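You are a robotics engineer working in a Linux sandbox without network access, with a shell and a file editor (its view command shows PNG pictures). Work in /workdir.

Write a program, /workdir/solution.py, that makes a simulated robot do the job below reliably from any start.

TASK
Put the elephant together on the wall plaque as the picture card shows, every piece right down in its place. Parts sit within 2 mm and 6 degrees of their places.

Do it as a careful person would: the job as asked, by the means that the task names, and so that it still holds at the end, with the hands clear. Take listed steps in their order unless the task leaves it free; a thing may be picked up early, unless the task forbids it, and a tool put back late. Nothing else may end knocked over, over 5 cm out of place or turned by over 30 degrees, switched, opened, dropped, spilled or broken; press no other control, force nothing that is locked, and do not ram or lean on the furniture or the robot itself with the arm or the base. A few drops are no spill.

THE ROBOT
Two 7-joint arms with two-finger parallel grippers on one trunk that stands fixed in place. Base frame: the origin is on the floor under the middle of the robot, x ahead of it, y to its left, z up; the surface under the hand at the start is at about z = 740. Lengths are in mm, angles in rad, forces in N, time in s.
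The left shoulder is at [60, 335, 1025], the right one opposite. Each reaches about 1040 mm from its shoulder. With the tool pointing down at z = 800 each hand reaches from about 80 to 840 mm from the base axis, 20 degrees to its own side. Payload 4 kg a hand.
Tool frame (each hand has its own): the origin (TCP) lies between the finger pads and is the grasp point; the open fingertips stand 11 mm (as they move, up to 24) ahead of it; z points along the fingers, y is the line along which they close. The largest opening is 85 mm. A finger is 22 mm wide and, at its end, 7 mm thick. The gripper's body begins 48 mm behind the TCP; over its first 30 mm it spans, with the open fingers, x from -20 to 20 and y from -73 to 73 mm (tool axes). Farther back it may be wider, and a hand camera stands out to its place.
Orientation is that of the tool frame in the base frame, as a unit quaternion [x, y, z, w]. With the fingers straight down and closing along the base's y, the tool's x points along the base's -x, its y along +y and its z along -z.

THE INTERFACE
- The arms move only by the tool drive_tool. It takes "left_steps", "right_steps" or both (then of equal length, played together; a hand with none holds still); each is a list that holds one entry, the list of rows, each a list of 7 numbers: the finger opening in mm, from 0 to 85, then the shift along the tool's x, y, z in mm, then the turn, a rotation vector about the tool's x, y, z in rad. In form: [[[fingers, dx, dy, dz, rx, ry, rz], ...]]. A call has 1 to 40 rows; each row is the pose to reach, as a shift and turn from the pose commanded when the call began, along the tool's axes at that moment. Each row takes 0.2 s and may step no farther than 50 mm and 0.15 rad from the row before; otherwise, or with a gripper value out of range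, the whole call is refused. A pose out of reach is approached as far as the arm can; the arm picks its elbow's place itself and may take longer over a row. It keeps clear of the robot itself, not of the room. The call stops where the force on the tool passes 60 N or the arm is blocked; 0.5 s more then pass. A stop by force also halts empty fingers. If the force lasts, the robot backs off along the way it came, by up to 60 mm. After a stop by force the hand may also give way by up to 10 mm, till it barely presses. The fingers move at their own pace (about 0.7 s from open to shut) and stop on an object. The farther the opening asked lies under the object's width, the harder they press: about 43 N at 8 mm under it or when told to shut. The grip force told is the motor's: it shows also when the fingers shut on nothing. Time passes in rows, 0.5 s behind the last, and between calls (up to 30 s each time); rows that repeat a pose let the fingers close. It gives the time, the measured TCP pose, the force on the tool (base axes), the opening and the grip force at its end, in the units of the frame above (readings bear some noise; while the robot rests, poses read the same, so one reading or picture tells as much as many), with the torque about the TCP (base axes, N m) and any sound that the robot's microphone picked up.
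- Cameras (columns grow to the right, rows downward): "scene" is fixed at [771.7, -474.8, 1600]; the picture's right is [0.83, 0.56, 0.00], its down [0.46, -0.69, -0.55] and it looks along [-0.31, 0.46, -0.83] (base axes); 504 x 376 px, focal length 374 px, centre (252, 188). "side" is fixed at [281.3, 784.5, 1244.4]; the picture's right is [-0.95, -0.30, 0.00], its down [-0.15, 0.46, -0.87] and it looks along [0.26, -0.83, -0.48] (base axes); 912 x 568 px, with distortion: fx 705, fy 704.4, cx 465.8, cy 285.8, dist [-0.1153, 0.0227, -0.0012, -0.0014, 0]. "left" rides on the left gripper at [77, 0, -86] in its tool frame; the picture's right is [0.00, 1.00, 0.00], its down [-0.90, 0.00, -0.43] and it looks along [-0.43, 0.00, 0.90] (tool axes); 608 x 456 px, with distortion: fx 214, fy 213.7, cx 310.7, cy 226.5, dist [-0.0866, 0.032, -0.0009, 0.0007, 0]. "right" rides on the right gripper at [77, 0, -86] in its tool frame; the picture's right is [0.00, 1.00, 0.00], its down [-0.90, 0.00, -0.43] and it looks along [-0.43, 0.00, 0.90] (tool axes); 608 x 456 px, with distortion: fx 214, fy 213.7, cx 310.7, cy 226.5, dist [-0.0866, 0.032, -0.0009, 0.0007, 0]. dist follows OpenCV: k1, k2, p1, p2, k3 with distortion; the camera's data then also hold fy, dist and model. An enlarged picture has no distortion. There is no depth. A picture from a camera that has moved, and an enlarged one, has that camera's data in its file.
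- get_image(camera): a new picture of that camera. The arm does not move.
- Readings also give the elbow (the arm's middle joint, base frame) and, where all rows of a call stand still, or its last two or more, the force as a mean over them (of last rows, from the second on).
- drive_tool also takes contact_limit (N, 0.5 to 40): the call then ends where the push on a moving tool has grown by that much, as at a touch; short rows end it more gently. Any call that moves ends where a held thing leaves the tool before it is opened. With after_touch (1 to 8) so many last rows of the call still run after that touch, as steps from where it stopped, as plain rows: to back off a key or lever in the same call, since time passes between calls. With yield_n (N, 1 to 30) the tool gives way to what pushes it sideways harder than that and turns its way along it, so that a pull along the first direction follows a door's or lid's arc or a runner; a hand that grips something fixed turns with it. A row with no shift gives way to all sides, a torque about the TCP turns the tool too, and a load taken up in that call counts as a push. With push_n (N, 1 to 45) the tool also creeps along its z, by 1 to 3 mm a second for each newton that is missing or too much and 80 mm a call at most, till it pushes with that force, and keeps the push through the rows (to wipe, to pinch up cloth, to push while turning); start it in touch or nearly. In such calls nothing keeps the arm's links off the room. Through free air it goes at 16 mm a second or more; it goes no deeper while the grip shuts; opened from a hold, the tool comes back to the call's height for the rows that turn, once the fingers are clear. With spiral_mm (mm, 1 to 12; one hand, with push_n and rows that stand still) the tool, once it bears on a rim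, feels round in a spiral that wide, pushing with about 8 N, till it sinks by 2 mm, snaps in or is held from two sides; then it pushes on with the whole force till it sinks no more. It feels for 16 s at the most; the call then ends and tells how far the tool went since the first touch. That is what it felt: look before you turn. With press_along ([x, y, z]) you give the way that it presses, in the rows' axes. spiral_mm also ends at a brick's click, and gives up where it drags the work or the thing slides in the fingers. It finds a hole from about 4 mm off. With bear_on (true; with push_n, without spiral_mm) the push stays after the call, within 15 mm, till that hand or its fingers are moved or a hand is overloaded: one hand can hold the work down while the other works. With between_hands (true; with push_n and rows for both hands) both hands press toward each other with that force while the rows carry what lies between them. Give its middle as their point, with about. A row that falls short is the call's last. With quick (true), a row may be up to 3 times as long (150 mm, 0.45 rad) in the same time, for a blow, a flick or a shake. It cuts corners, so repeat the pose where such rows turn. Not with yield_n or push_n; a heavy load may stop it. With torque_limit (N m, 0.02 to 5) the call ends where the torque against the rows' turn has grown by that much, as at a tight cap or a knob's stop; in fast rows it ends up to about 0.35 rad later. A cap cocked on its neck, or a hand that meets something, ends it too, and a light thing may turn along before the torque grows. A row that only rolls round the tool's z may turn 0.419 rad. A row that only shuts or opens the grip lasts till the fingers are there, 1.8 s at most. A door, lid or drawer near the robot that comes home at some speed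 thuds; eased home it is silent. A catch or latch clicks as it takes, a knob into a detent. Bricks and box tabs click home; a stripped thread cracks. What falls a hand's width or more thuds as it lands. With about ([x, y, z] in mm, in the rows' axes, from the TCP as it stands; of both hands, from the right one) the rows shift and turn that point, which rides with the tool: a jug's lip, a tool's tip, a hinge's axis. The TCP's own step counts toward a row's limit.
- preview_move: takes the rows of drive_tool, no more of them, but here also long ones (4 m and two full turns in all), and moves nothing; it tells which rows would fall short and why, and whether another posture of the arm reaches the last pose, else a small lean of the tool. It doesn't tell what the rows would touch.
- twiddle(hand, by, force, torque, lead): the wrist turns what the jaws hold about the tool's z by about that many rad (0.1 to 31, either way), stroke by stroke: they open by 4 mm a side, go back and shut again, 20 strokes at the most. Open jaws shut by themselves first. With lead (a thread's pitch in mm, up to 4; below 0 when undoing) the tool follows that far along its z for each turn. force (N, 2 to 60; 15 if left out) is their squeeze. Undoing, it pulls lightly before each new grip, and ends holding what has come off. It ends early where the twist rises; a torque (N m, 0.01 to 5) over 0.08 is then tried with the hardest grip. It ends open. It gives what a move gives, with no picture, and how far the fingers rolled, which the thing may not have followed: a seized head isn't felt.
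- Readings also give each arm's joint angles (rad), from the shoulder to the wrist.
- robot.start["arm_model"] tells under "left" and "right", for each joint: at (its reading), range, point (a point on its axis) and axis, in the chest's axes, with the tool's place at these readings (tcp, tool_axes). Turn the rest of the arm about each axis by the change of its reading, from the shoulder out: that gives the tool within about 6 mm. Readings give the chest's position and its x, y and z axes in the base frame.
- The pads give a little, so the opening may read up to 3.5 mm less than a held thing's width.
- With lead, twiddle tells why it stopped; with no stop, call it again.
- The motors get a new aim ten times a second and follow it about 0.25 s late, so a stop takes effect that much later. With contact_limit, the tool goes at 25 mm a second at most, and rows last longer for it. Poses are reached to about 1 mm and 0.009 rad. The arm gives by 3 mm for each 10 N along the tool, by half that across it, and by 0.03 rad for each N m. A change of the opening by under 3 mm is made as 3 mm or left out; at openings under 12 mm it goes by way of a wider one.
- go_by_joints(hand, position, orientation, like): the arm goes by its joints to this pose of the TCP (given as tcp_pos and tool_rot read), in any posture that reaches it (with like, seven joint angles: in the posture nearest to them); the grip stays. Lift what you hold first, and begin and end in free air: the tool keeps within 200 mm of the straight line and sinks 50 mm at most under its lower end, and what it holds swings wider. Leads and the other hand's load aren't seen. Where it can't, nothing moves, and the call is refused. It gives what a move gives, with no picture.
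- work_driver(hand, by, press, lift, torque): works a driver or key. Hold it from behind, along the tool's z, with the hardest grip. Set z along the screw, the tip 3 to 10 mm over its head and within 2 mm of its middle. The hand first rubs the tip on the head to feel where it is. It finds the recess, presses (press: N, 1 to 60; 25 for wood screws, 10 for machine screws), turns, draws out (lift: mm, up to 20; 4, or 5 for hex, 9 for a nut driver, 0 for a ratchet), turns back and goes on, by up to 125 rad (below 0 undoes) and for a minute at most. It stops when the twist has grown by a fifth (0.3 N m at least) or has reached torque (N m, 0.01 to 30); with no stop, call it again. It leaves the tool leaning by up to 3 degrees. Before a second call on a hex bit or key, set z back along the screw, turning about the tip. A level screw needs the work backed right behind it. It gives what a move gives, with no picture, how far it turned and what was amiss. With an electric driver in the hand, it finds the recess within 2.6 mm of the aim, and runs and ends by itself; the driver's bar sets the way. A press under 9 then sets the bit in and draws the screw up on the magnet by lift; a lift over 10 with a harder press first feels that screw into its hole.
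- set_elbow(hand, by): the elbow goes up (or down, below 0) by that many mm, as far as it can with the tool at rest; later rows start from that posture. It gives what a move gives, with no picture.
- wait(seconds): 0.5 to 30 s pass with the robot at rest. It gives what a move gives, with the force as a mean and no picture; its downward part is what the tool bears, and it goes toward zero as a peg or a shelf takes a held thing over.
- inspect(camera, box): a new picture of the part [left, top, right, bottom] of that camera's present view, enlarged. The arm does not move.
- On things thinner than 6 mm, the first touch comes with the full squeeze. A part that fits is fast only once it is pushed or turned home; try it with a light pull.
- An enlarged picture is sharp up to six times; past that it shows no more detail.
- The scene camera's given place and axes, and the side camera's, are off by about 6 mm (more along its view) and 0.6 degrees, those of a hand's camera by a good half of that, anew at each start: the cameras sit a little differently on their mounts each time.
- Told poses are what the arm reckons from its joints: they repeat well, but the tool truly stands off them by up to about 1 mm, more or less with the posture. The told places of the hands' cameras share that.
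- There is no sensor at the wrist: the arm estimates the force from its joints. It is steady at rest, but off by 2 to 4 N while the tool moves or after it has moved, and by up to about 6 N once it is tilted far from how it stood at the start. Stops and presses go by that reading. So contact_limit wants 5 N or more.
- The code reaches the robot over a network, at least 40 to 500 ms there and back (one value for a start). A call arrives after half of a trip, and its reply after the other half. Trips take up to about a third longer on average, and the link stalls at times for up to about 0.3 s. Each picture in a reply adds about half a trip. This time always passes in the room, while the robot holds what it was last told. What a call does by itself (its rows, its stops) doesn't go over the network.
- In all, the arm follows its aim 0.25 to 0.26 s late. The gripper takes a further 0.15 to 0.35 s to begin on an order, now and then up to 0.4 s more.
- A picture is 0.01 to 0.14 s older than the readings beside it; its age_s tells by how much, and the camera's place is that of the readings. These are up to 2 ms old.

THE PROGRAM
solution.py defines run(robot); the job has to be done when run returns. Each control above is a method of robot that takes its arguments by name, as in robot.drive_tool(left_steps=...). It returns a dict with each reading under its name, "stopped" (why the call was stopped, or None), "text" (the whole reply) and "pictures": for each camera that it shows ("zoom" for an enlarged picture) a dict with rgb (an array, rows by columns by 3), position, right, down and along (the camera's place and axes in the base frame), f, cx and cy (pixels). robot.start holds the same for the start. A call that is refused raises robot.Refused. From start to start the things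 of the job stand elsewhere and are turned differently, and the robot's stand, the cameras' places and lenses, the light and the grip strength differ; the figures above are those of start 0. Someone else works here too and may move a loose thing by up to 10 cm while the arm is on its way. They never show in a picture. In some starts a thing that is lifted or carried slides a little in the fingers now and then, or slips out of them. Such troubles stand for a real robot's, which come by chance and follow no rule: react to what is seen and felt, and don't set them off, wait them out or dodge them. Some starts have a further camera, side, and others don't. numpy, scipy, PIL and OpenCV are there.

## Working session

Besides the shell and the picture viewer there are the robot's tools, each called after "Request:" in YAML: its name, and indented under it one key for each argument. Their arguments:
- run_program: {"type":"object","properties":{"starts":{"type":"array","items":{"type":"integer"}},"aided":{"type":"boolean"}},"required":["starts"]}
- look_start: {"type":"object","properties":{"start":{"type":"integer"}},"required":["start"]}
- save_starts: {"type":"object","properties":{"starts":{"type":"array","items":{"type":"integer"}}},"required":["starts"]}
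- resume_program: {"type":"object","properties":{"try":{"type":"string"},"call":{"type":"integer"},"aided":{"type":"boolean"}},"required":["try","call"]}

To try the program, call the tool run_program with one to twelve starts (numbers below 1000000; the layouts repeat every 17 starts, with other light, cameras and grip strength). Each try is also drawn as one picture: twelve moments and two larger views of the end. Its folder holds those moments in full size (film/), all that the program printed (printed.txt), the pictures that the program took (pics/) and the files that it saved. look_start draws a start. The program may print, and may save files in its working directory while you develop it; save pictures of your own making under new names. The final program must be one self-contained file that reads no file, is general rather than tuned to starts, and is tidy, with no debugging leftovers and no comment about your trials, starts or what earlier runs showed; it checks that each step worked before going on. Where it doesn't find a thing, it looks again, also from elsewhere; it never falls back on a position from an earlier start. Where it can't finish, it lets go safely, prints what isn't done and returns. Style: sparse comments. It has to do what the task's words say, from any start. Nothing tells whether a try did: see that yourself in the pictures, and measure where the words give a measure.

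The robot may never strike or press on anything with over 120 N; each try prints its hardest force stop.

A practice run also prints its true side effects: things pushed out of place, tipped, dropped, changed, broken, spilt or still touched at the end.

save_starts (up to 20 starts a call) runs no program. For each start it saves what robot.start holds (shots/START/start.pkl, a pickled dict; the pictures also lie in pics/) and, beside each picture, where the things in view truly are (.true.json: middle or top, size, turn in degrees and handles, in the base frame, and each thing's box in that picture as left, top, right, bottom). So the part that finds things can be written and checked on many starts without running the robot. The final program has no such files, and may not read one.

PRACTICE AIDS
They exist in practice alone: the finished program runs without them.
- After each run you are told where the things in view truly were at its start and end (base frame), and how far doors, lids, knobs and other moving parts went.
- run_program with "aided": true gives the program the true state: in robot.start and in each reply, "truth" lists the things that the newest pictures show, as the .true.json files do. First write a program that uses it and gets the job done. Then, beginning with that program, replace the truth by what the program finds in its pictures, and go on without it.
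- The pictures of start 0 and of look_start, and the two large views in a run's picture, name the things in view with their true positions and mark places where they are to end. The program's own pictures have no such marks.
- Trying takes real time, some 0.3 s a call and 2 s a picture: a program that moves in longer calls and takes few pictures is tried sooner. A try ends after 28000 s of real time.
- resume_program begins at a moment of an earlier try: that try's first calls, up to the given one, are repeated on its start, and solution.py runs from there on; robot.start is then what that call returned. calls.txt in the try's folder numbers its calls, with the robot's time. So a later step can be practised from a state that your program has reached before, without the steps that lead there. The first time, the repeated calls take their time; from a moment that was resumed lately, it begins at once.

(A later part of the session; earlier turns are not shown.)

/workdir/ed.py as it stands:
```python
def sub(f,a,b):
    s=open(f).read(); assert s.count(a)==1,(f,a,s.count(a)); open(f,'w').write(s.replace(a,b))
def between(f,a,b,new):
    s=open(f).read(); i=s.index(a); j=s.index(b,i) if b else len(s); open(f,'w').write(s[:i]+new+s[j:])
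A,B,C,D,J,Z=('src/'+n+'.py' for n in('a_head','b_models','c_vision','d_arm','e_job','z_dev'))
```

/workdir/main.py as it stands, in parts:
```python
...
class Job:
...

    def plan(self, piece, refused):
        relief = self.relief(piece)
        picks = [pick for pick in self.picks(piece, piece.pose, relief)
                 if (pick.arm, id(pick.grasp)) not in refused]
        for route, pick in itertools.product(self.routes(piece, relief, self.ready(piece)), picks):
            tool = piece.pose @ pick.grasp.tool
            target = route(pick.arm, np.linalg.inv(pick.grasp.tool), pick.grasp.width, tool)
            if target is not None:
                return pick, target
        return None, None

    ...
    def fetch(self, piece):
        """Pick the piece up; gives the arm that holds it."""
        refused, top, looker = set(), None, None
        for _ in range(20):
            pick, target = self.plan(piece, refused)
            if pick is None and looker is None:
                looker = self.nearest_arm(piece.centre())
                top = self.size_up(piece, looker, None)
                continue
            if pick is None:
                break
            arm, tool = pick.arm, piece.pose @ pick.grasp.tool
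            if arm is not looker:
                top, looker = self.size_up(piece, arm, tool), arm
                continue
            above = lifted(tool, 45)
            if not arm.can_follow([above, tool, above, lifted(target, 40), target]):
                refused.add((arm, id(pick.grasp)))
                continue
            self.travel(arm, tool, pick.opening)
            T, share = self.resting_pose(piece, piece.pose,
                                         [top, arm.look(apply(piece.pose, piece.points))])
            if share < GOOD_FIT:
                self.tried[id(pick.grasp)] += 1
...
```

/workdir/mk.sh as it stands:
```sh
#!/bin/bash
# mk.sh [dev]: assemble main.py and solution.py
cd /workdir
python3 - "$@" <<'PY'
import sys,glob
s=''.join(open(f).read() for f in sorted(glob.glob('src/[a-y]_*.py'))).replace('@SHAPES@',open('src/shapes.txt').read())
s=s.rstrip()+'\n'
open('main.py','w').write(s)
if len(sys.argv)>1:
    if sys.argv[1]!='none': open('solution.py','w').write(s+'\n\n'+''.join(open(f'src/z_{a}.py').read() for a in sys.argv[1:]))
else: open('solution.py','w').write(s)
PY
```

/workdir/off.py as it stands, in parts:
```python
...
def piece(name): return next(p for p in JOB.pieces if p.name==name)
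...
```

Request:
run_program:
  starts: [59,61,62,63,64,65,66,67,82,83,85,88]
  aided: true

```text
start 59: the program ran to its end; ended at 448 s after 294 calls; force stops 0; side effects: none; picture: runs/034_start59/film.png
truly, at the start (base frame, mm): body piece middle [501.0, 242.0, 762.0], turned -27.0 degrees; head piece middle [530.0, -150.0, 762.0], turned -140.0 degrees; trunk piece middle [551.0, -301.0, 756.0], turned -153.0 degrees; front leg piece middle [610.0, 336.0, 756.0], turned -10.0 degrees; hind leg piece middle [640.0, -156.0, 756.0], turned 100.0 degrees; tail piece middle [640.0, 243.0, 756.0], turned -57.0 degrees; ear piece middle [739.0, 256.0, 753.0], turned -73.0 degrees; saddle cloth piece middle [715.0, -249.0, 753.0], turned -75.0 degrees; mirror boss middle [451.0, -146.0, 750.0], turned 85.0 degrees; wall plaque middle [590.0, 40.0, 754.0], turned -90.0 degrees; cream project board middle [640.0, 40.0, 744.0], turned -90.0 degrees
truly, at the end (base frame, mm): body piece middle [607.0, 19.0, 768.0], turned -90.0 degrees; head piece middle [619.0, 90.0, 768.0], turned -90.0 degrees; trunk piece middle [619.0, 130.0, 762.0], turned -90.0 degrees; front leg piece middle [551.0, 51.0, 762.0], turned -90.0 degrees; hind leg piece middle [552.0, -21.0, 762.0], turned -90.0 degrees; tail piece middle [592.0, -46.0, 762.0], turned -90.0 degrees; ear piece middle [616.0, 74.0, 776.0], turned -90.0 degrees; saddle cloth piece middle [610.0, 15.0, 776.0], turned -90.0 degrees; mirror boss middle [605.0, 15.0, 780.0], turned 16.0 degrees
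The elephant is together.
calls 294 pics 100 cpu 31.971505064

start 61: the program ran to its end; ended at 602 s after 360 calls; force stops 0; side effects: none; picture: runs/034_start61/film.png
truly, at the start (base frame, mm): body piece middle [463.0, 235.0, 760.0], turned -47.0 degrees; head piece middle [485.0, -144.0, 762.0], turned -44.0 degrees; trunk piece middle [490.0, -308.0, 754.0], turned 144.0 degrees; front leg piece middle [610.0, 336.0, 756.0], turned -10.0 degrees; hind leg piece middle [658.0, -177.0, 756.0], turned 127.0 degrees; tail piece middle [626.0, 223.0, 756.0], turned -125.0 degrees; ear piece middle [702.0, 271.0, 753.0], turned -119.0 degrees; saddle cloth piece middle [669.0, -253.0, 753.0], turned 5.0 degrees; mirror boss middle [773.0, -232.0, 757.0], turned -125.0 degrees; wall plaque middle [590.0, 40.0, 754.0], turned -90.0 degrees; cream project board middle [640.0, 40.0, 744.0], turned -90.0 degrees
truly, at the end (base frame, mm): body piece middle [607.0, 19.0, 768.0], turned -90.0 degrees; head piece middle [620.0, 90.0, 768.0], turned -90.0 degrees; trunk piece middle [620.0, 130.0, 762.0], turned -90.0 degrees; front leg piece middle [552.0, 51.0, 762.0], turned -90.0 degrees; hind leg piece middle [553.0, -20.0, 762.0], turned -90.0 degrees; tail piece middle [593.0, -46.0, 762.0], turned -90.0 degrees; ear piece middle [616.0, 74.0, 776.0], turned -90.0 degrees; saddle cloth piece middle [610.0, 16.0, 776.0], turned -90.0 degrees; mirror boss middle [604.0, 15.0, 780.0], turned -125.0 degrees
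trunk: it slipped out of the fingers; looking again
hind leg: it slipped out of the fingers; looking again
saddle cloth: it is not where it was; looking again
saddle cloth: it slipped out of the fingers; looking again
The elephant is together.
calls 360 pics 122 cpu 48.961486549

start 62: the program ran to its end; ended at 455 s after 280 calls; force stops 0; side effects: none; picture: runs/034_start62/film.png
truly, at the start (base frame, mm): body piece middle [501.0, 285.0, 762.0], turned -156.0 degrees; head piece middle [503.0, -160.0, 762.0], turned 104.0 degrees; trunk piece middle [486.0, -246.0, 756.0], turned 104.0 degrees; front leg piece middle [604.0, 379.0, 756.0], turned -52.0 degrees; hind leg piece middle [615.0, -146.0, 756.0], turned 50.0 degrees; tail piece middle [693.0, 203.0, 756.0], turned -105.0 degrees; ear piece middle [743.0, 268.0, 753.0], turned -156.0 degrees; saddle cloth piece middle [634.0, -236.0, 753.0], turned -55.0 degrees; mirror boss middle [711.0, -228.0, 757.0], turned -109.0 degrees; wall plaque middle [590.0, 40.0, 754.0], turned -90.0 degrees; cream project board middle [640.0, 40.0, 744.0], turned -90.0 degrees
truly, at the end (base frame, mm): body piece middle [607.0, 19.0, 768.0], turned -90.0 degrees; head piece middle [620.0, 89.0, 768.0], turned -90.0 degrees; trunk piece middle [621.0, 130.0, 762.0], turned -90.0 degrees; front leg piece middle [552.0, 51.0, 762.0], turned -90.0 degrees; hind leg piece middle [553.0, -20.0, 762.0], turned -90.0 degrees; tail piece middle [594.0, -47.0, 762.0], turned -90.0 degrees; ear piece middle [617.0, 73.0, 776.0], turned -90.0 degrees; saddle cloth piece middle [610.0, 14.0, 776.0], turned -90.0 degrees; mirror boss middle [605.0, 15.0, 780.0], turned -108.0 degrees
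The elephant is together.
calls 280 pics 99 cpu 30.199420284

start 63: the program ran to its end; ended at 2732 s after 988 calls; force stops 0; side effects: none; picture: runs/034_start63/film.png
truly, at the start (base frame, mm): body piece middle [553.0, 244.0, 762.0], turned 167.0 degrees; head piece middle [542.0, -190.0, 762.0], turned -38.0 degrees; trunk piece middle [604.0, -292.0, 756.0], turned -65.0 degrees; front leg piece middle [653.0, 324.0, 756.0], turned 164.0 degrees; hind leg piece middle [660.0, -212.0, 756.0], turned -124.0 degrees; tail piece middle [676.0, 173.0, 756.0], turned -125.0 degrees; ear piece middle [774.0, 216.0, 753.0], turned 170.0 degrees; saddle cloth piece middle [728.0, -335.0, 753.0], turned -3.0 degrees; mirror boss middle [757.0, -273.0, 757.0], turned -102.0 degrees; wall plaque middle [640.0, -10.0, 754.0], turned -90.0 degrees; cream project board middle [690.0, -10.0, 744.0], turned -90.0 degrees
truly, at the end (base frame, mm): body piece middle [657.0, -31.0, 768.0], turned -90.0 degrees; head piece middle [670.0, 40.0, 768.0], turned -90.0 degrees; trunk piece middle [671.0, 80.0, 762.0], turned -90.0 degrees; front leg piece middle [602.0, 1.0, 762.0], turned -90.0 degrees; hind leg piece middle [603.0, -71.0, 762.0], turned -90.0 degrees; tail piece middle [644.0, -97.0, 762.0], turned -90.0 degrees; ear piece middle [667.0, 24.0, 776.0], turned -91.0 degrees; saddle cloth piece middle [660.0, -34.0, 776.0], turned -91.0 degrees; mirror boss middle [654.0, -34.0, 780.0], turned -101.0 degrees
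head: there is no way to take it; looking again
head: there is no way to take it; looking again
head: there is no way to take it; looking again
head: there is no way to take it; looking again
head: there is no way to take it; looking again
head: there is no way to take it; looking again
head: there is no way to take it; looking again
head: there is no way to take it; looking again
head: there is no way to take it; looking again
head: there is no way to take it; looking again
The elephant is together.
calls 988 pics 338 cpu 131.50530155

start 64: the program ran to its end; ended at 502 s after 323 calls; force stops 0; side effects: none; picture: runs/034_start64/film.png
truly, at the start (base frame, mm): body piece middle [498.0, 247.0, 762.0], turned 92.0 degrees; head piece middle [500.0, -136.0, 762.0], turned -39.0 degrees; trunk piece middle [520.0, -285.0, 756.0], turned -143.0 degrees; front leg piece middle [610.0, 336.0, 756.0], turned -10.0 degrees; hind leg piece middle [615.0, -146.0, 756.0], turned 50.0 degrees; tail piece middle [633.0, 261.0, 756.0], turned -84.0 degrees; ear piece middle [739.0, 289.0, 753.0], turned 81.0 degrees; saddle cloth piece middle [611.0, -244.0, 753.0], turned 120.0 degrees; mirror boss middle [663.0, -326.0, 750.0], turned -175.0 degrees; wall plaque middle [590.0, 40.0, 754.0], turned -90.0 degrees; cream project board middle [640.0, 40.0, 744.0], turned -90.0 degrees
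truly, at the end (base frame, mm): body piece middle [607.0, 20.0, 768.0], turned -90.0 degrees; head piece middle [619.0, 89.0, 768.0], turned -90.0 degrees; trunk piece middle [619.0, 131.0, 762.0], turned -90.0 degrees; front leg piece middle [551.0, 52.0, 762.0], turned -90.0 degrees; hind leg piece middle [552.0, -21.0, 762.0], turned -90.0 degrees; tail piece middle [593.0, -46.0, 762.0], turned -90.0 degrees; ear piece middle [616.0, 73.0, 776.0], turned -89.0 degrees; saddle cloth piece middle [609.0, 15.0, 776.0], turned -91.0 degrees; mirror boss middle [604.0, 16.0, 780.0], turned 160.0 degrees
tail: it slipped out of the fingers; looking again
The elephant is together.
calls 323 pics 110 cpu 41.00259063

start 65: the program ran to its end; ended at 449 s after 286 calls; force stops 0; side effects: none; picture: runs/034_start65/film.png
truly, at the start (base frame, mm): body piece middle [536.0, 257.0, 762.0], turned -70.0 degrees; head piece middle [530.0, -150.0, 762.0], turned -140.0 degrees; trunk piece middle [470.0, -283.0, 756.0], turned 82.0 degrees; front leg piece middle [610.0, 336.0, 756.0], turned -10.0 degrees; hind leg piece middle [615.0, -146.0, 756.0], turned 50.0 degrees; tail piece middle [712.0, 165.0, 756.0], turned -5.0 degrees; ear piece middle [750.0, 272.0, 753.0], turned 152.0 degrees; saddle cloth piece middle [663.0, -252.0, 753.0], turned 49.0 degrees; mirror boss middle [781.0, -180.0, 757.0], turned -127.0 degrees; wall plaque middle [590.0, 40.0, 754.0], turned -90.0 degrees; cream project board middle [640.0, 40.0, 744.0], turned -90.0 degrees
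truly, at the end (base frame, mm): body piece middle [607.0, 19.0, 768.0], turned -90.0 degrees; head piece middle [620.0, 89.0, 768.0], turned -90.0 degrees; trunk piece middle [620.0, 130.0, 762.0], turned -90.0 degrees; front leg piece middle [552.0, 51.0, 762.0], turned -90.0 degrees; hind leg piece middle [553.0, -21.0, 762.0], turned -90.0 degrees; tail piece middle [593.0, -46.0, 762.0], turned -90.0 degrees; ear piece middle [615.0, 73.0, 776.0], turned -90.0 degrees; saddle cloth piece middle [610.0, 15.0, 776.0], turned -90.0 degrees; mirror boss middle [605.0, 15.0, 780.0], turned -127.0 degrees
saddle cloth: it is not where it was; looking again
The elephant is together.
calls 286 pics 100 cpu 30.082183671

start 66: the program ran to its end; ended at 516 s after 322 calls; force stops 0; side effects: none; picture: runs/034_start66/film.png
truly, at the start (base frame, mm): body piece middle [586.0, 257.0, 762.0], turned -70.0 degrees; head piece middle [536.0, -172.0, 762.0], turned -139.0 degrees; trunk piece middle [568.0, -295.0, 756.0], turned -79.0 degrees; front leg piece middle [661.0, 373.0, 756.0], turned -159.0 degrees; hind leg piece middle [632.0, -138.0, 756.0], turned -17.0 degrees; tail piece middle [737.0, 211.0, 756.0], turned -7.0 degrees; ear piece middle [797.0, 320.0, 753.0], turned 125.0 degrees; saddle cloth piece middle [684.0, -235.0, 753.0], turned -55.0 degrees; mirror boss middle [793.0, -270.0, 757.0], turned 176.0 degrees; wall plaque middle [640.0, 40.0, 754.0], turned -90.0 degrees; cream project board middle [690.0, 40.0, 744.0], turned -90.0 degrees
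truly, at the end (base frame, mm): body piece middle [657.0, 20.0, 768.0], turned -90.0 degrees; head piece middle [670.0, 89.0, 768.0], turned -90.0 degrees; trunk piece middle [670.0, 130.0, 762.0], turned -90.0 degrees; front leg piece middle [601.0, 51.0, 762.0], turned -90.0 degrees; hind leg piece middle [602.0, -20.0, 762.0], turned -90.0 degrees; tail piece middle [644.0, -46.0, 762.0], turned -90.0 degrees; ear piece middle [666.0, 74.0, 776.0], turned -90.0 degrees; saddle cloth piece middle [660.0, 16.0, 776.0], turned -90.0 degrees; mirror boss middle [654.0, 16.0, 780.0], turned 176.0 degrees
trunk: it slipped out of the fingers; looking again
The elephant is together.
calls 322 pics 112 cpu 48.088237097

start 67: the program ran to its end; ended at 441 s after 284 calls; force stops 0; side effects: none; picture: runs/034_start67/film.png
truly, at the start (base frame, mm): body piece middle [522.0, 314.0, 762.0], turned 16.0 degrees; head piece middle [530.0, -150.0, 762.0], turned -140.0 degrees; trunk piece middle [493.0, -305.0, 756.0], turned -155.0 degrees; front leg piece middle [610.0, 336.0, 756.0], turned -10.0 degrees; hind leg piece middle [615.0, -146.0, 756.0], turned 50.0 degrees; tail piece middle [626.0, 223.0, 756.0], turned -125.0 degrees; ear piece middle [724.0, 263.0, 753.0], turned 71.0 degrees; saddle cloth piece middle [634.0, -235.0, 753.0], turned -55.0 degrees; mirror boss middle [741.0, -196.0, 757.0], turned 50.0 degrees; wall plaque middle [590.0, 40.0, 754.0], turned -90.0 degrees; cream project board middle [640.0, 40.0, 744.0], turned -90.0 degrees
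truly, at the end (base frame, mm): body piece middle [607.0, 19.0, 768.0], turned -90.0 degrees; head piece middle [619.0, 89.0, 768.0], turned -90.0 degrees; trunk piece middle [620.0, 130.0, 762.0], turned -90.0 degrees; front leg piece middle [552.0, 52.0, 762.0], turned -90.0 degrees; hind leg piece middle [552.0, -21.0, 762.0], turned -90.0 degrees; tail piece middle [593.0, -46.0, 762.0], turned -91.0 degrees; ear piece middle [615.0, 74.0, 776.0], turned -90.0 degrees; saddle cloth piece middle [610.0, 15.0, 776.0], turned -90.0 degrees; mirror boss middle [604.0, 15.0, 780.0], turned 51.0 degrees
The elephant is together.
calls 284 pics 99 cpu 28.935248455

start 82: the program ran to its end; ended at 459 s after 290 calls; force stops 0; side effects: none; picture: runs/034_start82/film.png
truly, at the start (base frame, mm): body piece middle [536.0, 257.0, 762.0], turned -70.0 degrees; head piece middle [530.0, -150.0, 762.0], turned -140.0 degrees; trunk piece middle [470.0, -283.0, 756.0], turned 82.0 degrees; front leg piece middle [610.0, 336.0, 756.0], turned -10.0 degrees; hind leg piece middle [615.0, -146.0, 756.0], turned 50.0 degrees; tail piece middle [712.0, 165.0, 756.0], turned -5.0 degrees; ear piece middle [750.0, 272.0, 753.0], turned 152.0 degrees; saddle cloth piece middle [663.0, -252.0, 753.0], turned 49.0 degrees; mirror boss middle [781.0, -180.0, 757.0], turned -127.0 degrees; wall plaque middle [590.0, 40.0, 754.0], turned -90.0 degrees; cream project board middle [640.0, 40.0, 744.0], turned -90.0 degrees
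truly, at the end (base frame, mm): body piece middle [606.0, 19.0, 768.0], turned -90.0 degrees; head piece middle [619.0, 89.0, 768.0], turned -91.0 degrees; trunk piece middle [619.0, 130.0, 762.0], turned -90.0 degrees; front leg piece middle [552.0, 52.0, 762.0], turned -90.0 degrees; hind leg piece middle [552.0, -20.0, 762.0], turned -90.0 degrees; tail piece middle [593.0, -47.0, 762.0], turned -90.0 degrees; ear piece middle [615.0, 73.0, 776.0], turned -91.0 degrees; saddle cloth piece middle [610.0, 15.0, 776.0], turned -90.0 degrees; mirror boss middle [604.0, 15.0, 780.0], turned -113.0 degrees
front leg: it slipped out of the fingers; looking again
The elephant is together.
calls 290 pics 102 cpu 33.053392891

start 83: the program ran to its end; ended at 484 s after 277 calls; force stops 0; side effects: none; picture: runs/034_start83/film.png
truly, at the start (base frame, mm): body piece middle [586.0, 257.0, 762.0], turned -70.0 degrees; head piece middle [536.0, -172.0, 762.0], turned -139.0 degrees; trunk piece middle [568.0, -295.0, 756.0], turned -79.0 degrees; front leg piece middle [661.0, 373.0, 756.0], turned -159.0 degrees; hind leg piece middle [632.0, -138.0, 756.0], turned -17.0 degrees; tail piece middle [737.0, 211.0, 756.0], turned -7.0 degrees; ear piece middle [797.0, 320.0, 753.0], turned 125.0 degrees; saddle cloth piece middle [684.0, -235.0, 753.0], turned -55.0 degrees; mirror boss middle [793.0, -270.0, 757.0], turned 176.0 degrees; wall plaque middle [640.0, 40.0, 754.0], turned -90.0 degrees; cream project board middle [690.0, 40.0, 744.0], turned -90.0 degrees
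truly, at the end (base frame, mm): body piece middle [658.0, 20.0, 768.0], turned -90.0 degrees; head piece middle [670.0, 90.0, 768.0], turned -90.0 degrees; trunk piece middle [671.0, 130.0, 762.0], turned -90.0 degrees; front leg piece middle [603.0, 52.0, 762.0], turned -90.0 degrees; hind leg piece middle [603.0, -21.0, 762.0], turned -90.0 degrees; tail piece middle [644.0, -46.0, 762.0], turned -89.0 degrees; ear piece middle [667.0, 74.0, 776.0], turned -90.0 degrees; saddle cloth piece middle [661.0, 16.0, 776.0], turned -90.0 degrees; mirror boss middle [655.0, 16.0, 780.0], turned 176.0 degrees
The elephant is together.
calls 277 pics 96 cpu 26.687059985

start 85: the program ran to its end; ended at 543 s after 312 calls; force stops 0; side effects: none; picture: runs/034_start85/film.png
truly, at the start (base frame, mm): body piece middle [468.0, 219.0, 761.0], turned 168.0 degrees; head piece middle [530.0, -150.0, 762.0], turned -140.0 degrees; trunk piece middle [480.0, -291.0, 756.0], turned 91.0 degrees; front leg piece middle [610.0, 336.0, 756.0], turned -10.0 degrees; hind leg piece middle [615.0, -146.0, 756.0], turned 50.0 degrees; tail piece middle [626.0, 223.0, 756.0], turned -125.0 degrees; ear piece middle [728.0, 249.0, 753.0], turned -44.0 degrees; saddle cloth piece middle [638.0, -299.0, 753.0], turned 149.0 degrees; mirror boss middle [762.0, -242.0, 757.0], turned 43.0 degrees; wall plaque middle [590.0, 40.0, 754.0], turned -90.0 degrees; cream project board middle [640.0, 40.0, 744.0], turned -90.0 degrees
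truly, at the end (base frame, mm): body piece middle [607.0, 19.0, 768.0], turned -90.0 degrees; head piece middle [620.0, 90.0, 768.0], turned -89.0 degrees; trunk piece middle [620.0, 130.0, 762.0], turned -90.0 degrees; front leg piece middle [552.0, 52.0, 762.0], turned -90.0 degrees; hind leg piece middle [553.0, -20.0, 762.0], turned -90.0 degrees; tail piece middle [593.0, -46.0, 762.0], turned -90.0 degrees; ear piece middle [616.0, 74.0, 776.0], turned -90.0 degrees; saddle cloth piece middle [610.0, 15.0, 776.0], turned -90.0 degrees; mirror boss middle [604.0, 15.0, 780.0], turned 42.0 degrees
The elephant is together.
calls 312 pics 108 cpu 31.227643198

start 88: the program ran to its end; ended at 432 s after 273 calls; force stops 0; side effects: none; picture: runs/034_start88/film.png
truly, at the start (base frame, mm): body piece middle [505.0, 282.0, 762.0], turned -151.0 degrees; head piece middle [520.0, -171.0, 762.0], turned -163.0 degrees; trunk piece middle [488.0, -262.0, 756.0], turned 20.0 degrees; front leg piece middle [610.0, 336.0, 756.0], turned -10.0 degrees; hind leg piece middle [615.0, -146.0, 756.0], turned 50.0 degrees; tail piece middle [626.0, 223.0, 756.0], turned -125.0 degrees; ear piece middle [726.0, 308.0, 753.0], turned -163.0 degrees; saddle cloth piece middle [634.0, -236.0, 753.0], turned -55.0 degrees; mirror boss middle [753.0, -191.0, 757.0], turned -81.0 degrees; wall plaque middle [590.0, 40.0, 754.0], turned -90.0 degrees; cream project board middle [640.0, 40.0, 744.0], turned -90.0 degrees
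truly, at the end (base frame, mm): body piece middle [607.0, 20.0, 768.0], turned -90.0 degrees; head piece middle [619.0, 89.0, 768.0], turned -90.0 degrees; trunk piece middle [619.0, 130.0, 762.0], turned -90.0 degrees; front leg piece middle [552.0, 52.0, 762.0], turned -90.0 degrees; hind leg piece middle [552.0, -20.0, 762.0], turned -90.0 degrees; tail piece middle [593.0, -47.0, 762.0], turned -90.0 degrees; ear piece middle [616.0, 73.0, 776.0], turned -89.0 degrees; saddle cloth piece middle [609.0, 16.0, 776.0], turned -90.0 degrees; mirror boss middle [604.0, 16.0, 780.0], turned -81.0 degrees
The elephant is together.
calls 273 pics 97 cpu 28.347738764
```

```bash
cd /workdir && grep -n -E "^ plan|^[a-zA-Z]|^ seat_in|^ spot_pieces .*head|preview" runs/034_start63/log.txt | cut -c1-260 | awk '/plan head/{f=1} f' | head -24; echo ...; grep -n -E "^ plan head|^head|seat_in head|preview" runs/034_start63/log.txt | cut -c1-200 | tail -32 | head -12; grep -n -E "^ plan" runs/034_start63/log.txt | cut -c1-120 | tail -14
```

```text
271: plan head left cost 1.8 gcost 0 w 54.1 open 76 pitch 0 target [668.  39. 782.] cpu 0.1
277: plan head right cost 2.7 gcost 1.5 w 53.5 open 76 pitch 9 target [666.  40. 783.] cpu 0.1
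283: plan head left cost 1.8 gcost 0 w 54.1 open 76 pitch 0 target [668.  39. 782.] cpu 0.1
289: plan head right cost 2.7 gcost 1.5 w 53.5 open 76 pitch 9 target [666.  40. 783.] cpu 0.1
295: plan head left cost 1.8 gcost 0 w 54.1 open 76 pitch 0 target [668.  39. 782.] cpu 0.1
301: plan head right cost 2.7 gcost 1.5 w 53.5 open 76 pitch 9 target [666.  40. 783.] cpu 0.1
307: plan head left cost 1.8 gcost 0 w 54.1 open 76 pitch 0 target [668.  39. 782.] cpu 0.1
313: plan head right cost 2.7 gcost 1.5 w 53.5 open 76 pitch 9 target [666.  40. 783.] cpu 0.1
319: plan head left cost 1.8 gcost 0 w 54.1 open 76 pitch 0 target [668.  39. 782.] cpu 0.1
325: plan head right cost 2.7 gcost 1.5 w 53.5 open 76 pitch 9 target [666.  40. 783.] cpu 0.1
331: plan head left cost 1.8 gcost 0 w 54.1 open 76 pitch 0 target [668.  39. 782.] cpu 0.1
337: plan head right cost 2.7 gcost 1.5 w 53.5 open 76 pitch 9 target [666.  40. 783.] cpu 0.1
343: plan head left cost 1.8 gcost 0 w 54.1 open 76 pitch 0 target [668.  39. 782.] cpu 0.1
349: plan head right cost 2.7 gcost 1.5 w 53.5 open 76 pitch 9 target [666.  40. 783.] cpu 0.1
355: plan head left cost 1.8 gcost 0 w 54.1 open 76 pitch 0 target [668.  39. 782.] cpu 0.1
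361: plan head right cost 2.7 gcost 1.5 w 53.5 open 76 pitch 9 target [666.  40. 783.] cpu 0.1
367: plan head left cost 1.8 gcost 0 w 54.1 open 76 pitch 0 target [668.  39. 782.] cpu 0.1
373: plan head right cost 2.7 gcost 1.5 w 53.5 open 76 pitch 9 target [666.  40. 783.] cpu 0.1
379: plan head left cost 1.8 gcost 0 w 54.1 open 76 pitch 0 target [668.  39. 782.] cpu 0.1
385: plan head right cost 2.7 gcost 1.5 w 53.5 open 76 pitch 9 target [666.  40. 783.] cpu 0.1
391:head: there is no way to take it; looking again
466: spot_pieces head: [ 541.2 -189.4  748. ] yaw -37.5 tilt 0.0 cpu 0.7
491: plan head left cost 1.8 gcost 0 w 54.1 open 76 pitch 0 target [668.  40. 782.] cpu 0.1
497: plan head right cost 2.7 gcost 1.5 w 53.5 open 76 pitch 9 target [665.  41. 783.] cpu 0.1
...
2411: plan head right cost 2.7 gcost 1.5 w 53.5 open 76 pitch 9 target [665.  41. 783.] cpu 0.1
2417: plan head left cost 1.8 gcost 0 w 54.1 open 76 pitch 0 target [668.  40. 782.] cpu 0.1
2423: plan head right cost 2.7 gcost 1.5 w 53.5 open 76 pitch 9 target [665.  41. 783.] cpu 0.1
2429: plan head left cost 1.8 gcost 0 w 54.1 open 76 pitch 0 target [668.  40. 782.] cpu 0.1
2435: plan head right cost 2.7 gcost 1.5 w 53.5 open 76 pitch 9 target [665.  41. 783.] cpu 0.1
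2441: plan head left cost 1.8 gcost 0 w 54.1 open 76 pitch 0 target [668.  40. 782.] cpu 0.1
2447: plan head right cost 2.7 gcost 1.5 w 53.5 open 76 pitch 9 target [665.  41. 783.] cpu 0.1
2453: plan head left cost 1.8 gcost 0 w 54.1 open 76 pitch 0 target [668.  40. 782.] cpu 0.1
2459: plan head right cost 2.7 gcost 1.5 w 53.5 open 76 pitch 9 target [665.  41. 783.] cpu 0.1
2465: plan head left cost 1.8 gcost 0 w 54.1 open 76 pitch 0 target [668.  40. 782.] cpu 0.1
2471: plan head right cost 2.7 gcost 1.5 w 53.5 open 76 pitch 9 target [665.  41. 783.] cpu 0.1
2477: plan head left cost 1.8 gcost 0 w 54.1 open 76 pitch 0 target [668.  40. 782.] cpu 0.1
2567: plan front leg left cost 1.6 gcost 0 w 23.8 open 46 pitch 0 target [601.   1. 786.] cpu 0.0
2606: plan hind leg right cost 1.6 gcost 0 w 24.5 open 47 pitch 0 target [597. -75. 786.] cpu 0.0
2612: plan hind leg right cost 1.6 gcost 0 w 24.5 open 47 pitch 0 target [597. -75. 786.] cpu 0.0
2652: plan saddle cloth right cost 3.3 gcost 1.5 w 51.6 open 74 pitch 0 target [661. -35. 796.] cpu 0.0
2657: plan saddle cloth right cost 1.8 gcost 0 w 51.6 open 74 pitch 0 target [661. -35. 794.] cpu 0.0
2696: plan mirror boss right cost 1.8 gcost 0 w 20.0 open 42 pitch 0 target [653. -35. 807.] cpu 0.1
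2701: plan mirror boss right cost 1.8 gcost 0 w 20.0 open 42 pitch 0 target [653. -35. 807.] cpu 0.1
2761: plan head left cost 1.8 gcost 0 w 54.1 open 76 pitch 0 target [669.  40. 782.] cpu 0.1
2767: plan head right cost 3.1 gcost 1.5 w 54.1 open 76 pitch 9 target [669.  37. 783.] cpu 0.1
2774: plan head left cost 1.8 gcost 0 w 54.1 open 76 pitch 0 target [669.  40. 782.] cpu 0.1
2781: plan head right cost 3.0 gcost 1.5 w 54.1 open 76 pitch 9 target [669.  37. 783.] cpu 0.1
2788: plan head right cost 3.0 gcost 1.5 w 54.1 open 76 pitch 9 target [669.  37. 783.] cpu 0.1
2829: plan ear left cost 6.3 gcost 4.5 w 46.2 open 68 pitch 9 target [666.  22. 796.] cpu 0.0
2836: plan ear left cost 6.3 gcost 4.5 w 46.2 open 68 pitch 9 target [666.  22. 796.] cpu 0.0
```

```bash
cd /workdir && for d in runs/034_*; do grep -A5 -B1 "press<insert" $d/log.txt | grep "^  c" | sed 's/j567 \[[^]]*\]//; s/\] \[[^]]*\] w[0-9.]*/]/' | cut -c14-112; done | head -50
```

```text
 left lower<insert n5 [7.0] at [607.   17.2 786.7] miss [ 0.2 -0.3  7.4]  o49/58.5 F[-1.8, 0.4, 0.6
 left press<insert n12 [15] at [607.3  17.2 782.2] miss [ 0.3  0.  -4.5]  o49/58.5 F[-6.3, 3.0, 15.
 left press<insert n5 [3] at [607.3  17.1 782.3] miss [ 0.  -0.1  0.1]  o49/58.5 F[-1.6, 0.2, 2.6]
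 left set_fingers<let_go n3  at [607.3  17.1 782.3] miss [ 0.  -0.1  0.1]  o64/64.4 F[-1.2, 0.1, 2.
 left move<rise n5  at [606.6  17.6 811.8] miss [-0.7  0.5  0.3]  o64/64.4 F[-0.8, -0.2, 1.1]
 right lower<insert n6 [7.0] at [604.5  15.8 802.6] miss [ 0.   0.4 10.9]  o42/51.1 F[1.2, -0.9, 1.
 right press<insert n12 [15] at [604.7  15.8 794.5] miss [ 0.2  0.  -8.1]  o42/51.1 F[-5.5, -4.3, 1
 right press<insert n5 [3] at [604.5  15.8 794.8] miss [-0.2  0.   0.3]  o42/51.1 F[-0.8, -1.1, 4.2
 right set_fingers<let_go n3  at [604.5  16.  793.6] miss [-0.1  0.2 -1. ]  o57/58.1 F[-1.0, -1.3, 
 right move<rise n4  at [604.4  15.3 813.1] miss [-0.1 -0.7 -0.4]  o57/58.1 F[0.1, 1.9, 0.4]
 left lower<insert n5 [7.0] at [606.6  17.  785.3] miss [0.4 0.  7.8]  o49/58.4 F[-2.2, 2.0, 1.0] s
 left press<insert n12 [15] at [606.9  17.  780.7] miss [ 0.3  0.  -4.6]  o49/58.4 F[-6.7, 4.0, 12.
 left press<insert n5 [3] at [606.9  17.  780.7] miss [0. 0. 0.]  o49/58.4 F[-3.7, 1.1, 4.3]
 left set_fingers<let_go n3  at [606.8  17.1 780.7] miss [-0.1  0.1  0. ]  o64/65.2 F[-2.4, 1.8, -0
 left move<rise n5  at [606.4  17.3 808.7] miss [-0.4  0.2 -1.9]  o64/65.2 F[-2.6, -0.1, 0.9]
 right lower<insert n5 [7.0] at [547.9 -25.2 790.2] miss [ 0.5 -0.2  7.5]  o16/24.4 F[-0.1, 1.0, 2.
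 right press<insert n12 [15] at [547.7 -24.5 785.7] miss [-0.2  0.7 -4.5]  o16/24.4 F[-4.6, -2.7, 1
 right press<insert n5 [3] at [547.7 -24.5 785.9] miss [0.  0.  0.2]  o16/24.4 F[-0.9, -0.4, 3.7]
 right set_fingers<let_go n3  at [547.5 -24.7 785.3] miss [-0.2 -0.2 -0.5]  o31/30.0 F[-0.6, -1.3, 
 right move<rise n5  at [547.4 -24.9 815.7] miss [-0.1 -0.2 -0.7]  o31/30.0 F[-0.3, -0.6, -0.4]
 right lower<insert n6 [7.0] at [612.8  14.9 802.3] miss [ 0.2  0.5 10.9]  o43/51.6 F[-0.1, 1.0, 1.
 right press<insert n12 [15] at [613.  15. 794.] miss [ 0.2  0.1 -8.3]  o43/51.6 F[-5.2, -2.2, 15.0
 right press<insert n5 [3] at [613.1  15.  794.3] miss [0.1 0.  0.3]  o43/51.6 F[-0.2, 1.1, 4.4]
 right centre_up<insert n3  at [611.9  13.6 794.4] miss [-0.5 -0.7  0.3]  o43/51.6 F[-0.4, 0.6, 4.0
 right set_fingers<let_go n3  at [611.8  13.8 793.4] miss [-0.4 -0.3 -0.8]  o58/58.0 F[-0.7, 0.5, 1
 right move<rise n4  at [611.7  14.1 812.1] miss [-0.1  0.3 -0.3]  o58/58.0 F[0.0, -0.2, 0.0]
6 left lower<insert n5 [7.0] at [656.5 -33.1 786.9] miss [ 0.2 -0.2  8.2]  o49/58.5 F[-0.7, 1.0, -0
7 left press<insert n12 [15] at [656.7 -33.8 779.2] miss [ 0.2 -0.7 -7.7]  o49/58.9 F[-6.7, 3.2, 14
4 left press<insert n5 [3] at [656.7 -33.8 779.3] miss [0.  0.  0.1]  o49/58.9 F[-2.4, 0.5, 2.4]
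3 left set_fingers<let_go n3  at [656.7 -33.6 779.5] miss [0.  0.2 0.3]  o64/64.7 F[-0.4, 0.8, -1.1
0 left move<rise n5  at [656.4 -32.6 808. ] miss [-0.3  1.  -2.7]  o64/64.7 F[0.5, 0.5, -2.4]
5 left move<rise n4  at [657.1 -33.3 810.4] miss [ 0.4  0.3 -0.3]  o64/64.7 F[0.2, 0.5, -3.0]
4 right lower<insert n5 [7.0] at [595.9 -74.4 786.7] miss [-0.1 -0.1  3.9]  o16/24.6 F[1.4, 1.2, 2.
5 right press<insert n12 [15] at [596.5 -73.8 784.4] miss [ 0.6  0.6 -2.3]  o16/24.6 F[-3.6, -1.0, 
2 right press<insert n5 [3] at [596.2 -74.6 784.5] miss [ 0.1 -0.4 -1.5]  o16/24.6 F[0.9, 2.3, 2.2]
9 right set_fingers<let_go n3  at [596.2 -74.6 784.5] miss [ 0.1 -0.3 -1.1]  o31/30.4 F[0.8, 2.3, 1
7 right move<rise n5  at [596.4 -74.7 815.5] miss [ 0.2 -0.1 -1.1]  o31/30.4 F[0.3, 0.5, -0.5]
 right lower<insert n5 [7.0] at [545.8 -24.2 787.9] miss [0.6 0.4 4.9]  o16/24.4 F[-0.6, -0.7, 2.7]
 right press<insert n12 [15] at [546.2 -23.8 787. ] miss [ 0.4  0.4 -0.9]  o16/24.4 F[-3.5, -2.1, 1
 right press<insert n5 [3] at [545.8 -24.5 787.3] miss [-0.1 -0.4 -0.3]  o16/24.4 F[0.8, 0.5, 2.0]
 right set_fingers<let_go n3  at [545.5 -24.8 786.8] miss [-0.4 -0.6 -0.7]  o31/30.0 F[0.6, -0.6, 1
 right move<rise n5  at [545.1 -25.  815.6] miss [-0.4 -0.2 -0.9]  o31/30.4 F[0.8, 0.7, -0.7]
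left lower<insert n5 [7.0] at [594.  -51.3 791.5] miss [ 0.3 -0.4  8.1]  o5/13.3 F[0.6, 0.8, 1.8] s
left press<insert n12 [15] at [594.9 -51.7 786.2] miss [ 0.9 -0.4 -5.3]  o5/13.3 F[-2.1, 0.8, 14.7]
left press<insert n5 [3] at [594.3 -50.9 786. ] miss [-0.6  0.8 -0.2]  o5/13.3 F[1.9, -2.0, 3.3]
left set_fingers<let_go n3  at [594.1 -50.9 785.2] miss [-0.6  0.6 -0.9]  o20/19.0 F[1.4, -1.5, 1.1
left move<rise n5  at [593.3 -50.3 816.9] miss [-0.8  0.6 -0.4]  o20/19.7 F[1.0, -0.3, -2.1]
 right lower<insert n5 [7.0] at [596.7 -23.9 790. ] miss [0.3 0.2 7.6]  o16/24.4 F[1.6, 2.8, 1.2] s
 right press<insert n12 [15] at [596.6 -23.9 786.1] miss [-0.1  0.  -3.9]  o16/24.4 F[-3.5, -1.1, 1
 right press<insert n5 [3] at [596.7 -23.9 786.3] miss [0.1 0.  0.2]  o16/24.4 F[1.6, 1.6, 2.1]
```

```bash
cd /workdir && cat > e5.py <<'EOF'
from ed import *
sub(J,"""    def plan(self, piece, refused):
        relief = self.relief(piece)
        picks = [pick for pick in self.picks(piece, piece.pose, relief)
                 if (pick.arm, id(pick.grasp)) not in refused]
""",'''    def plan(self, piece, refused, kept_arm):
        """The best pick and the tool pose that it leads to; a kept arm goes before the other."""
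        relief = self.relief(piece)
        picks = [pick for pick in self.picks(piece, piece.pose, relief)
                 if (pick.arm, id(pick.grasp)) not in refused]
        picks = [pick for pick in picks if pick.arm is kept_arm] or picks
''')
sub(J,"""        refused, top, looker = set(), None, None
        for _ in range(20):
            pick, target = self.plan(piece, refused)
""","""        refused, top, looker, kept_arm = set(), None, None, None
        for _ in range(20):
            pick, target = self.plan(piece, refused, kept_arm)
""")
sub(J,"""            if arm is not looker:
                top, looker""","""            if arm is not looker:
                # The arms measure a little differently and could hand the task to and fro.
                kept_arm = arm if looker else None
                top, looker""")
EOF
python3 e5.py && ./mk.sh dev && awk 'length>100' main.py; grep -n "plan(" *.py | grep -v -E "^(main|solution|e[0-9])" | head -3; for d in runs/034_start61 runs/034_start65; do grep -B14 -m1 "it is not where it was" $d/log.txt | cut -c1-150 | grep -v "^  c"; done
```

```text
t14.py:8:    pick,t=job.plan(p,set()); print(pick and (pick.grasp.cost,pick.grasp.width))
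tplan.py:23:            p.pose=T; pick,target=job.plan(p,set())
   preview every row is in reach
 plan saddle cloth right cost 10.1 gcost 7 w 51.6 open 74 pitch 40 target [ 502. -142.  778.] cpu 0.1
   pic92 right f 678 eye [ 670. -252.  920.] call 273
   fit445 resting_pose saddle cloth pics [92] share 1.00 -> [ 669.8 -251.2  748.6] yaw 5.0 tilt 0.5 d [-0.09  1.13  4.71] [0.22 0.43 0.19]
   fit446 resting_pose saddle cloth pics [92] share 1.00 -> [ 669.9 -251.3  748.6] yaw 5.0 tilt 0.0 d [ 0.01 -0.01  0.01] [0.   0.   0.01]
 plan saddle cloth right cost 1.6 gcost 0 w 51.6 open 74 pitch 0 target [612.  15. 795.] cpu 0.0
   preview every row is in reach
   pic93 right f 947 eye [ 664. -174.  891.] call 276
   fit449 resting_pose saddle cloth pics [92, 93] share 0.00 -> [ 669.8 -251.2  748.6] yaw 5.0 tilt 0.5 d [-0.04  0.03  0.  ] [ 0.22  0.43 -0.01]
   fit450 resting_pose saddle cloth pics [92, 93] share 0.00 -> [ 669.8 -251.2  748.6] yaw 5.0 tilt 0.5 d [-0.  0. -0.] [ 0.  0. -0.]
   fit451 resting_pose saddle cloth pics [92, 93] share 0.00 -> [ 669.9 -251.3  748.6] yaw 5.0 tilt 0.0 d [ 0.01 -0.01 -0.  ] [0.   0.   0.01]
saddle cloth: it is not where it was; looking again
 plan saddle cloth right cost 3.2 gcost 1.5 w 51.6 open 74 pitch 0 target [612.  15. 797.] cpu 0.0
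   pic76 right f 692 eye [ 661. -249.  927.] call 218
   fit249 resting_pose saddle cloth pics [76] share 1.00 -> [ 662.9 -250.5  747.7] yaw 48.6 tilt 0.5 d [0.23 0.23 2.59] [0.32 0.32 0.07]
   fit250 resting_pose saddle cloth pics [76] share 1.00 -> [ 662.9 -250.5  747.7] yaw 48.7 tilt 0.0 d [ 0.01 -0.01 -0.02] [0.   0.   0.02]
 plan saddle cloth right cost 1.7 gcost 0 w 51.6 open 74 pitch 0 target [612.  15. 794.] cpu 0.1
   preview every row is in reach
   pic77 right f 948 eye [ 718. -300.  896.] call 221
   fit253 resting_pose saddle cloth pics [76, 77] share 0.00 -> [ 662.9 -250.5  747.7] yaw 48.6 tilt 0.5 d [-0.03  0.04  0.02] [ 0.32  0.32 -0.02]
   fit254 resting_pose saddle cloth pics [76, 77] share 0.00 -> [ 662.9 -250.5  747.7] yaw 48.6 tilt 0.5 d [0. 0. 0.] [ 0. -0. -0.]
   fit255 resting_pose saddle cloth pics [76, 77] share 0.00 -> [ 662.9 -250.5  747.7] yaw 48.7 tilt 0.0 d [ 0.01 -0.01 -0.02] [0.   0.   0.02]
saddle cloth: it is not where it was; looking again
```

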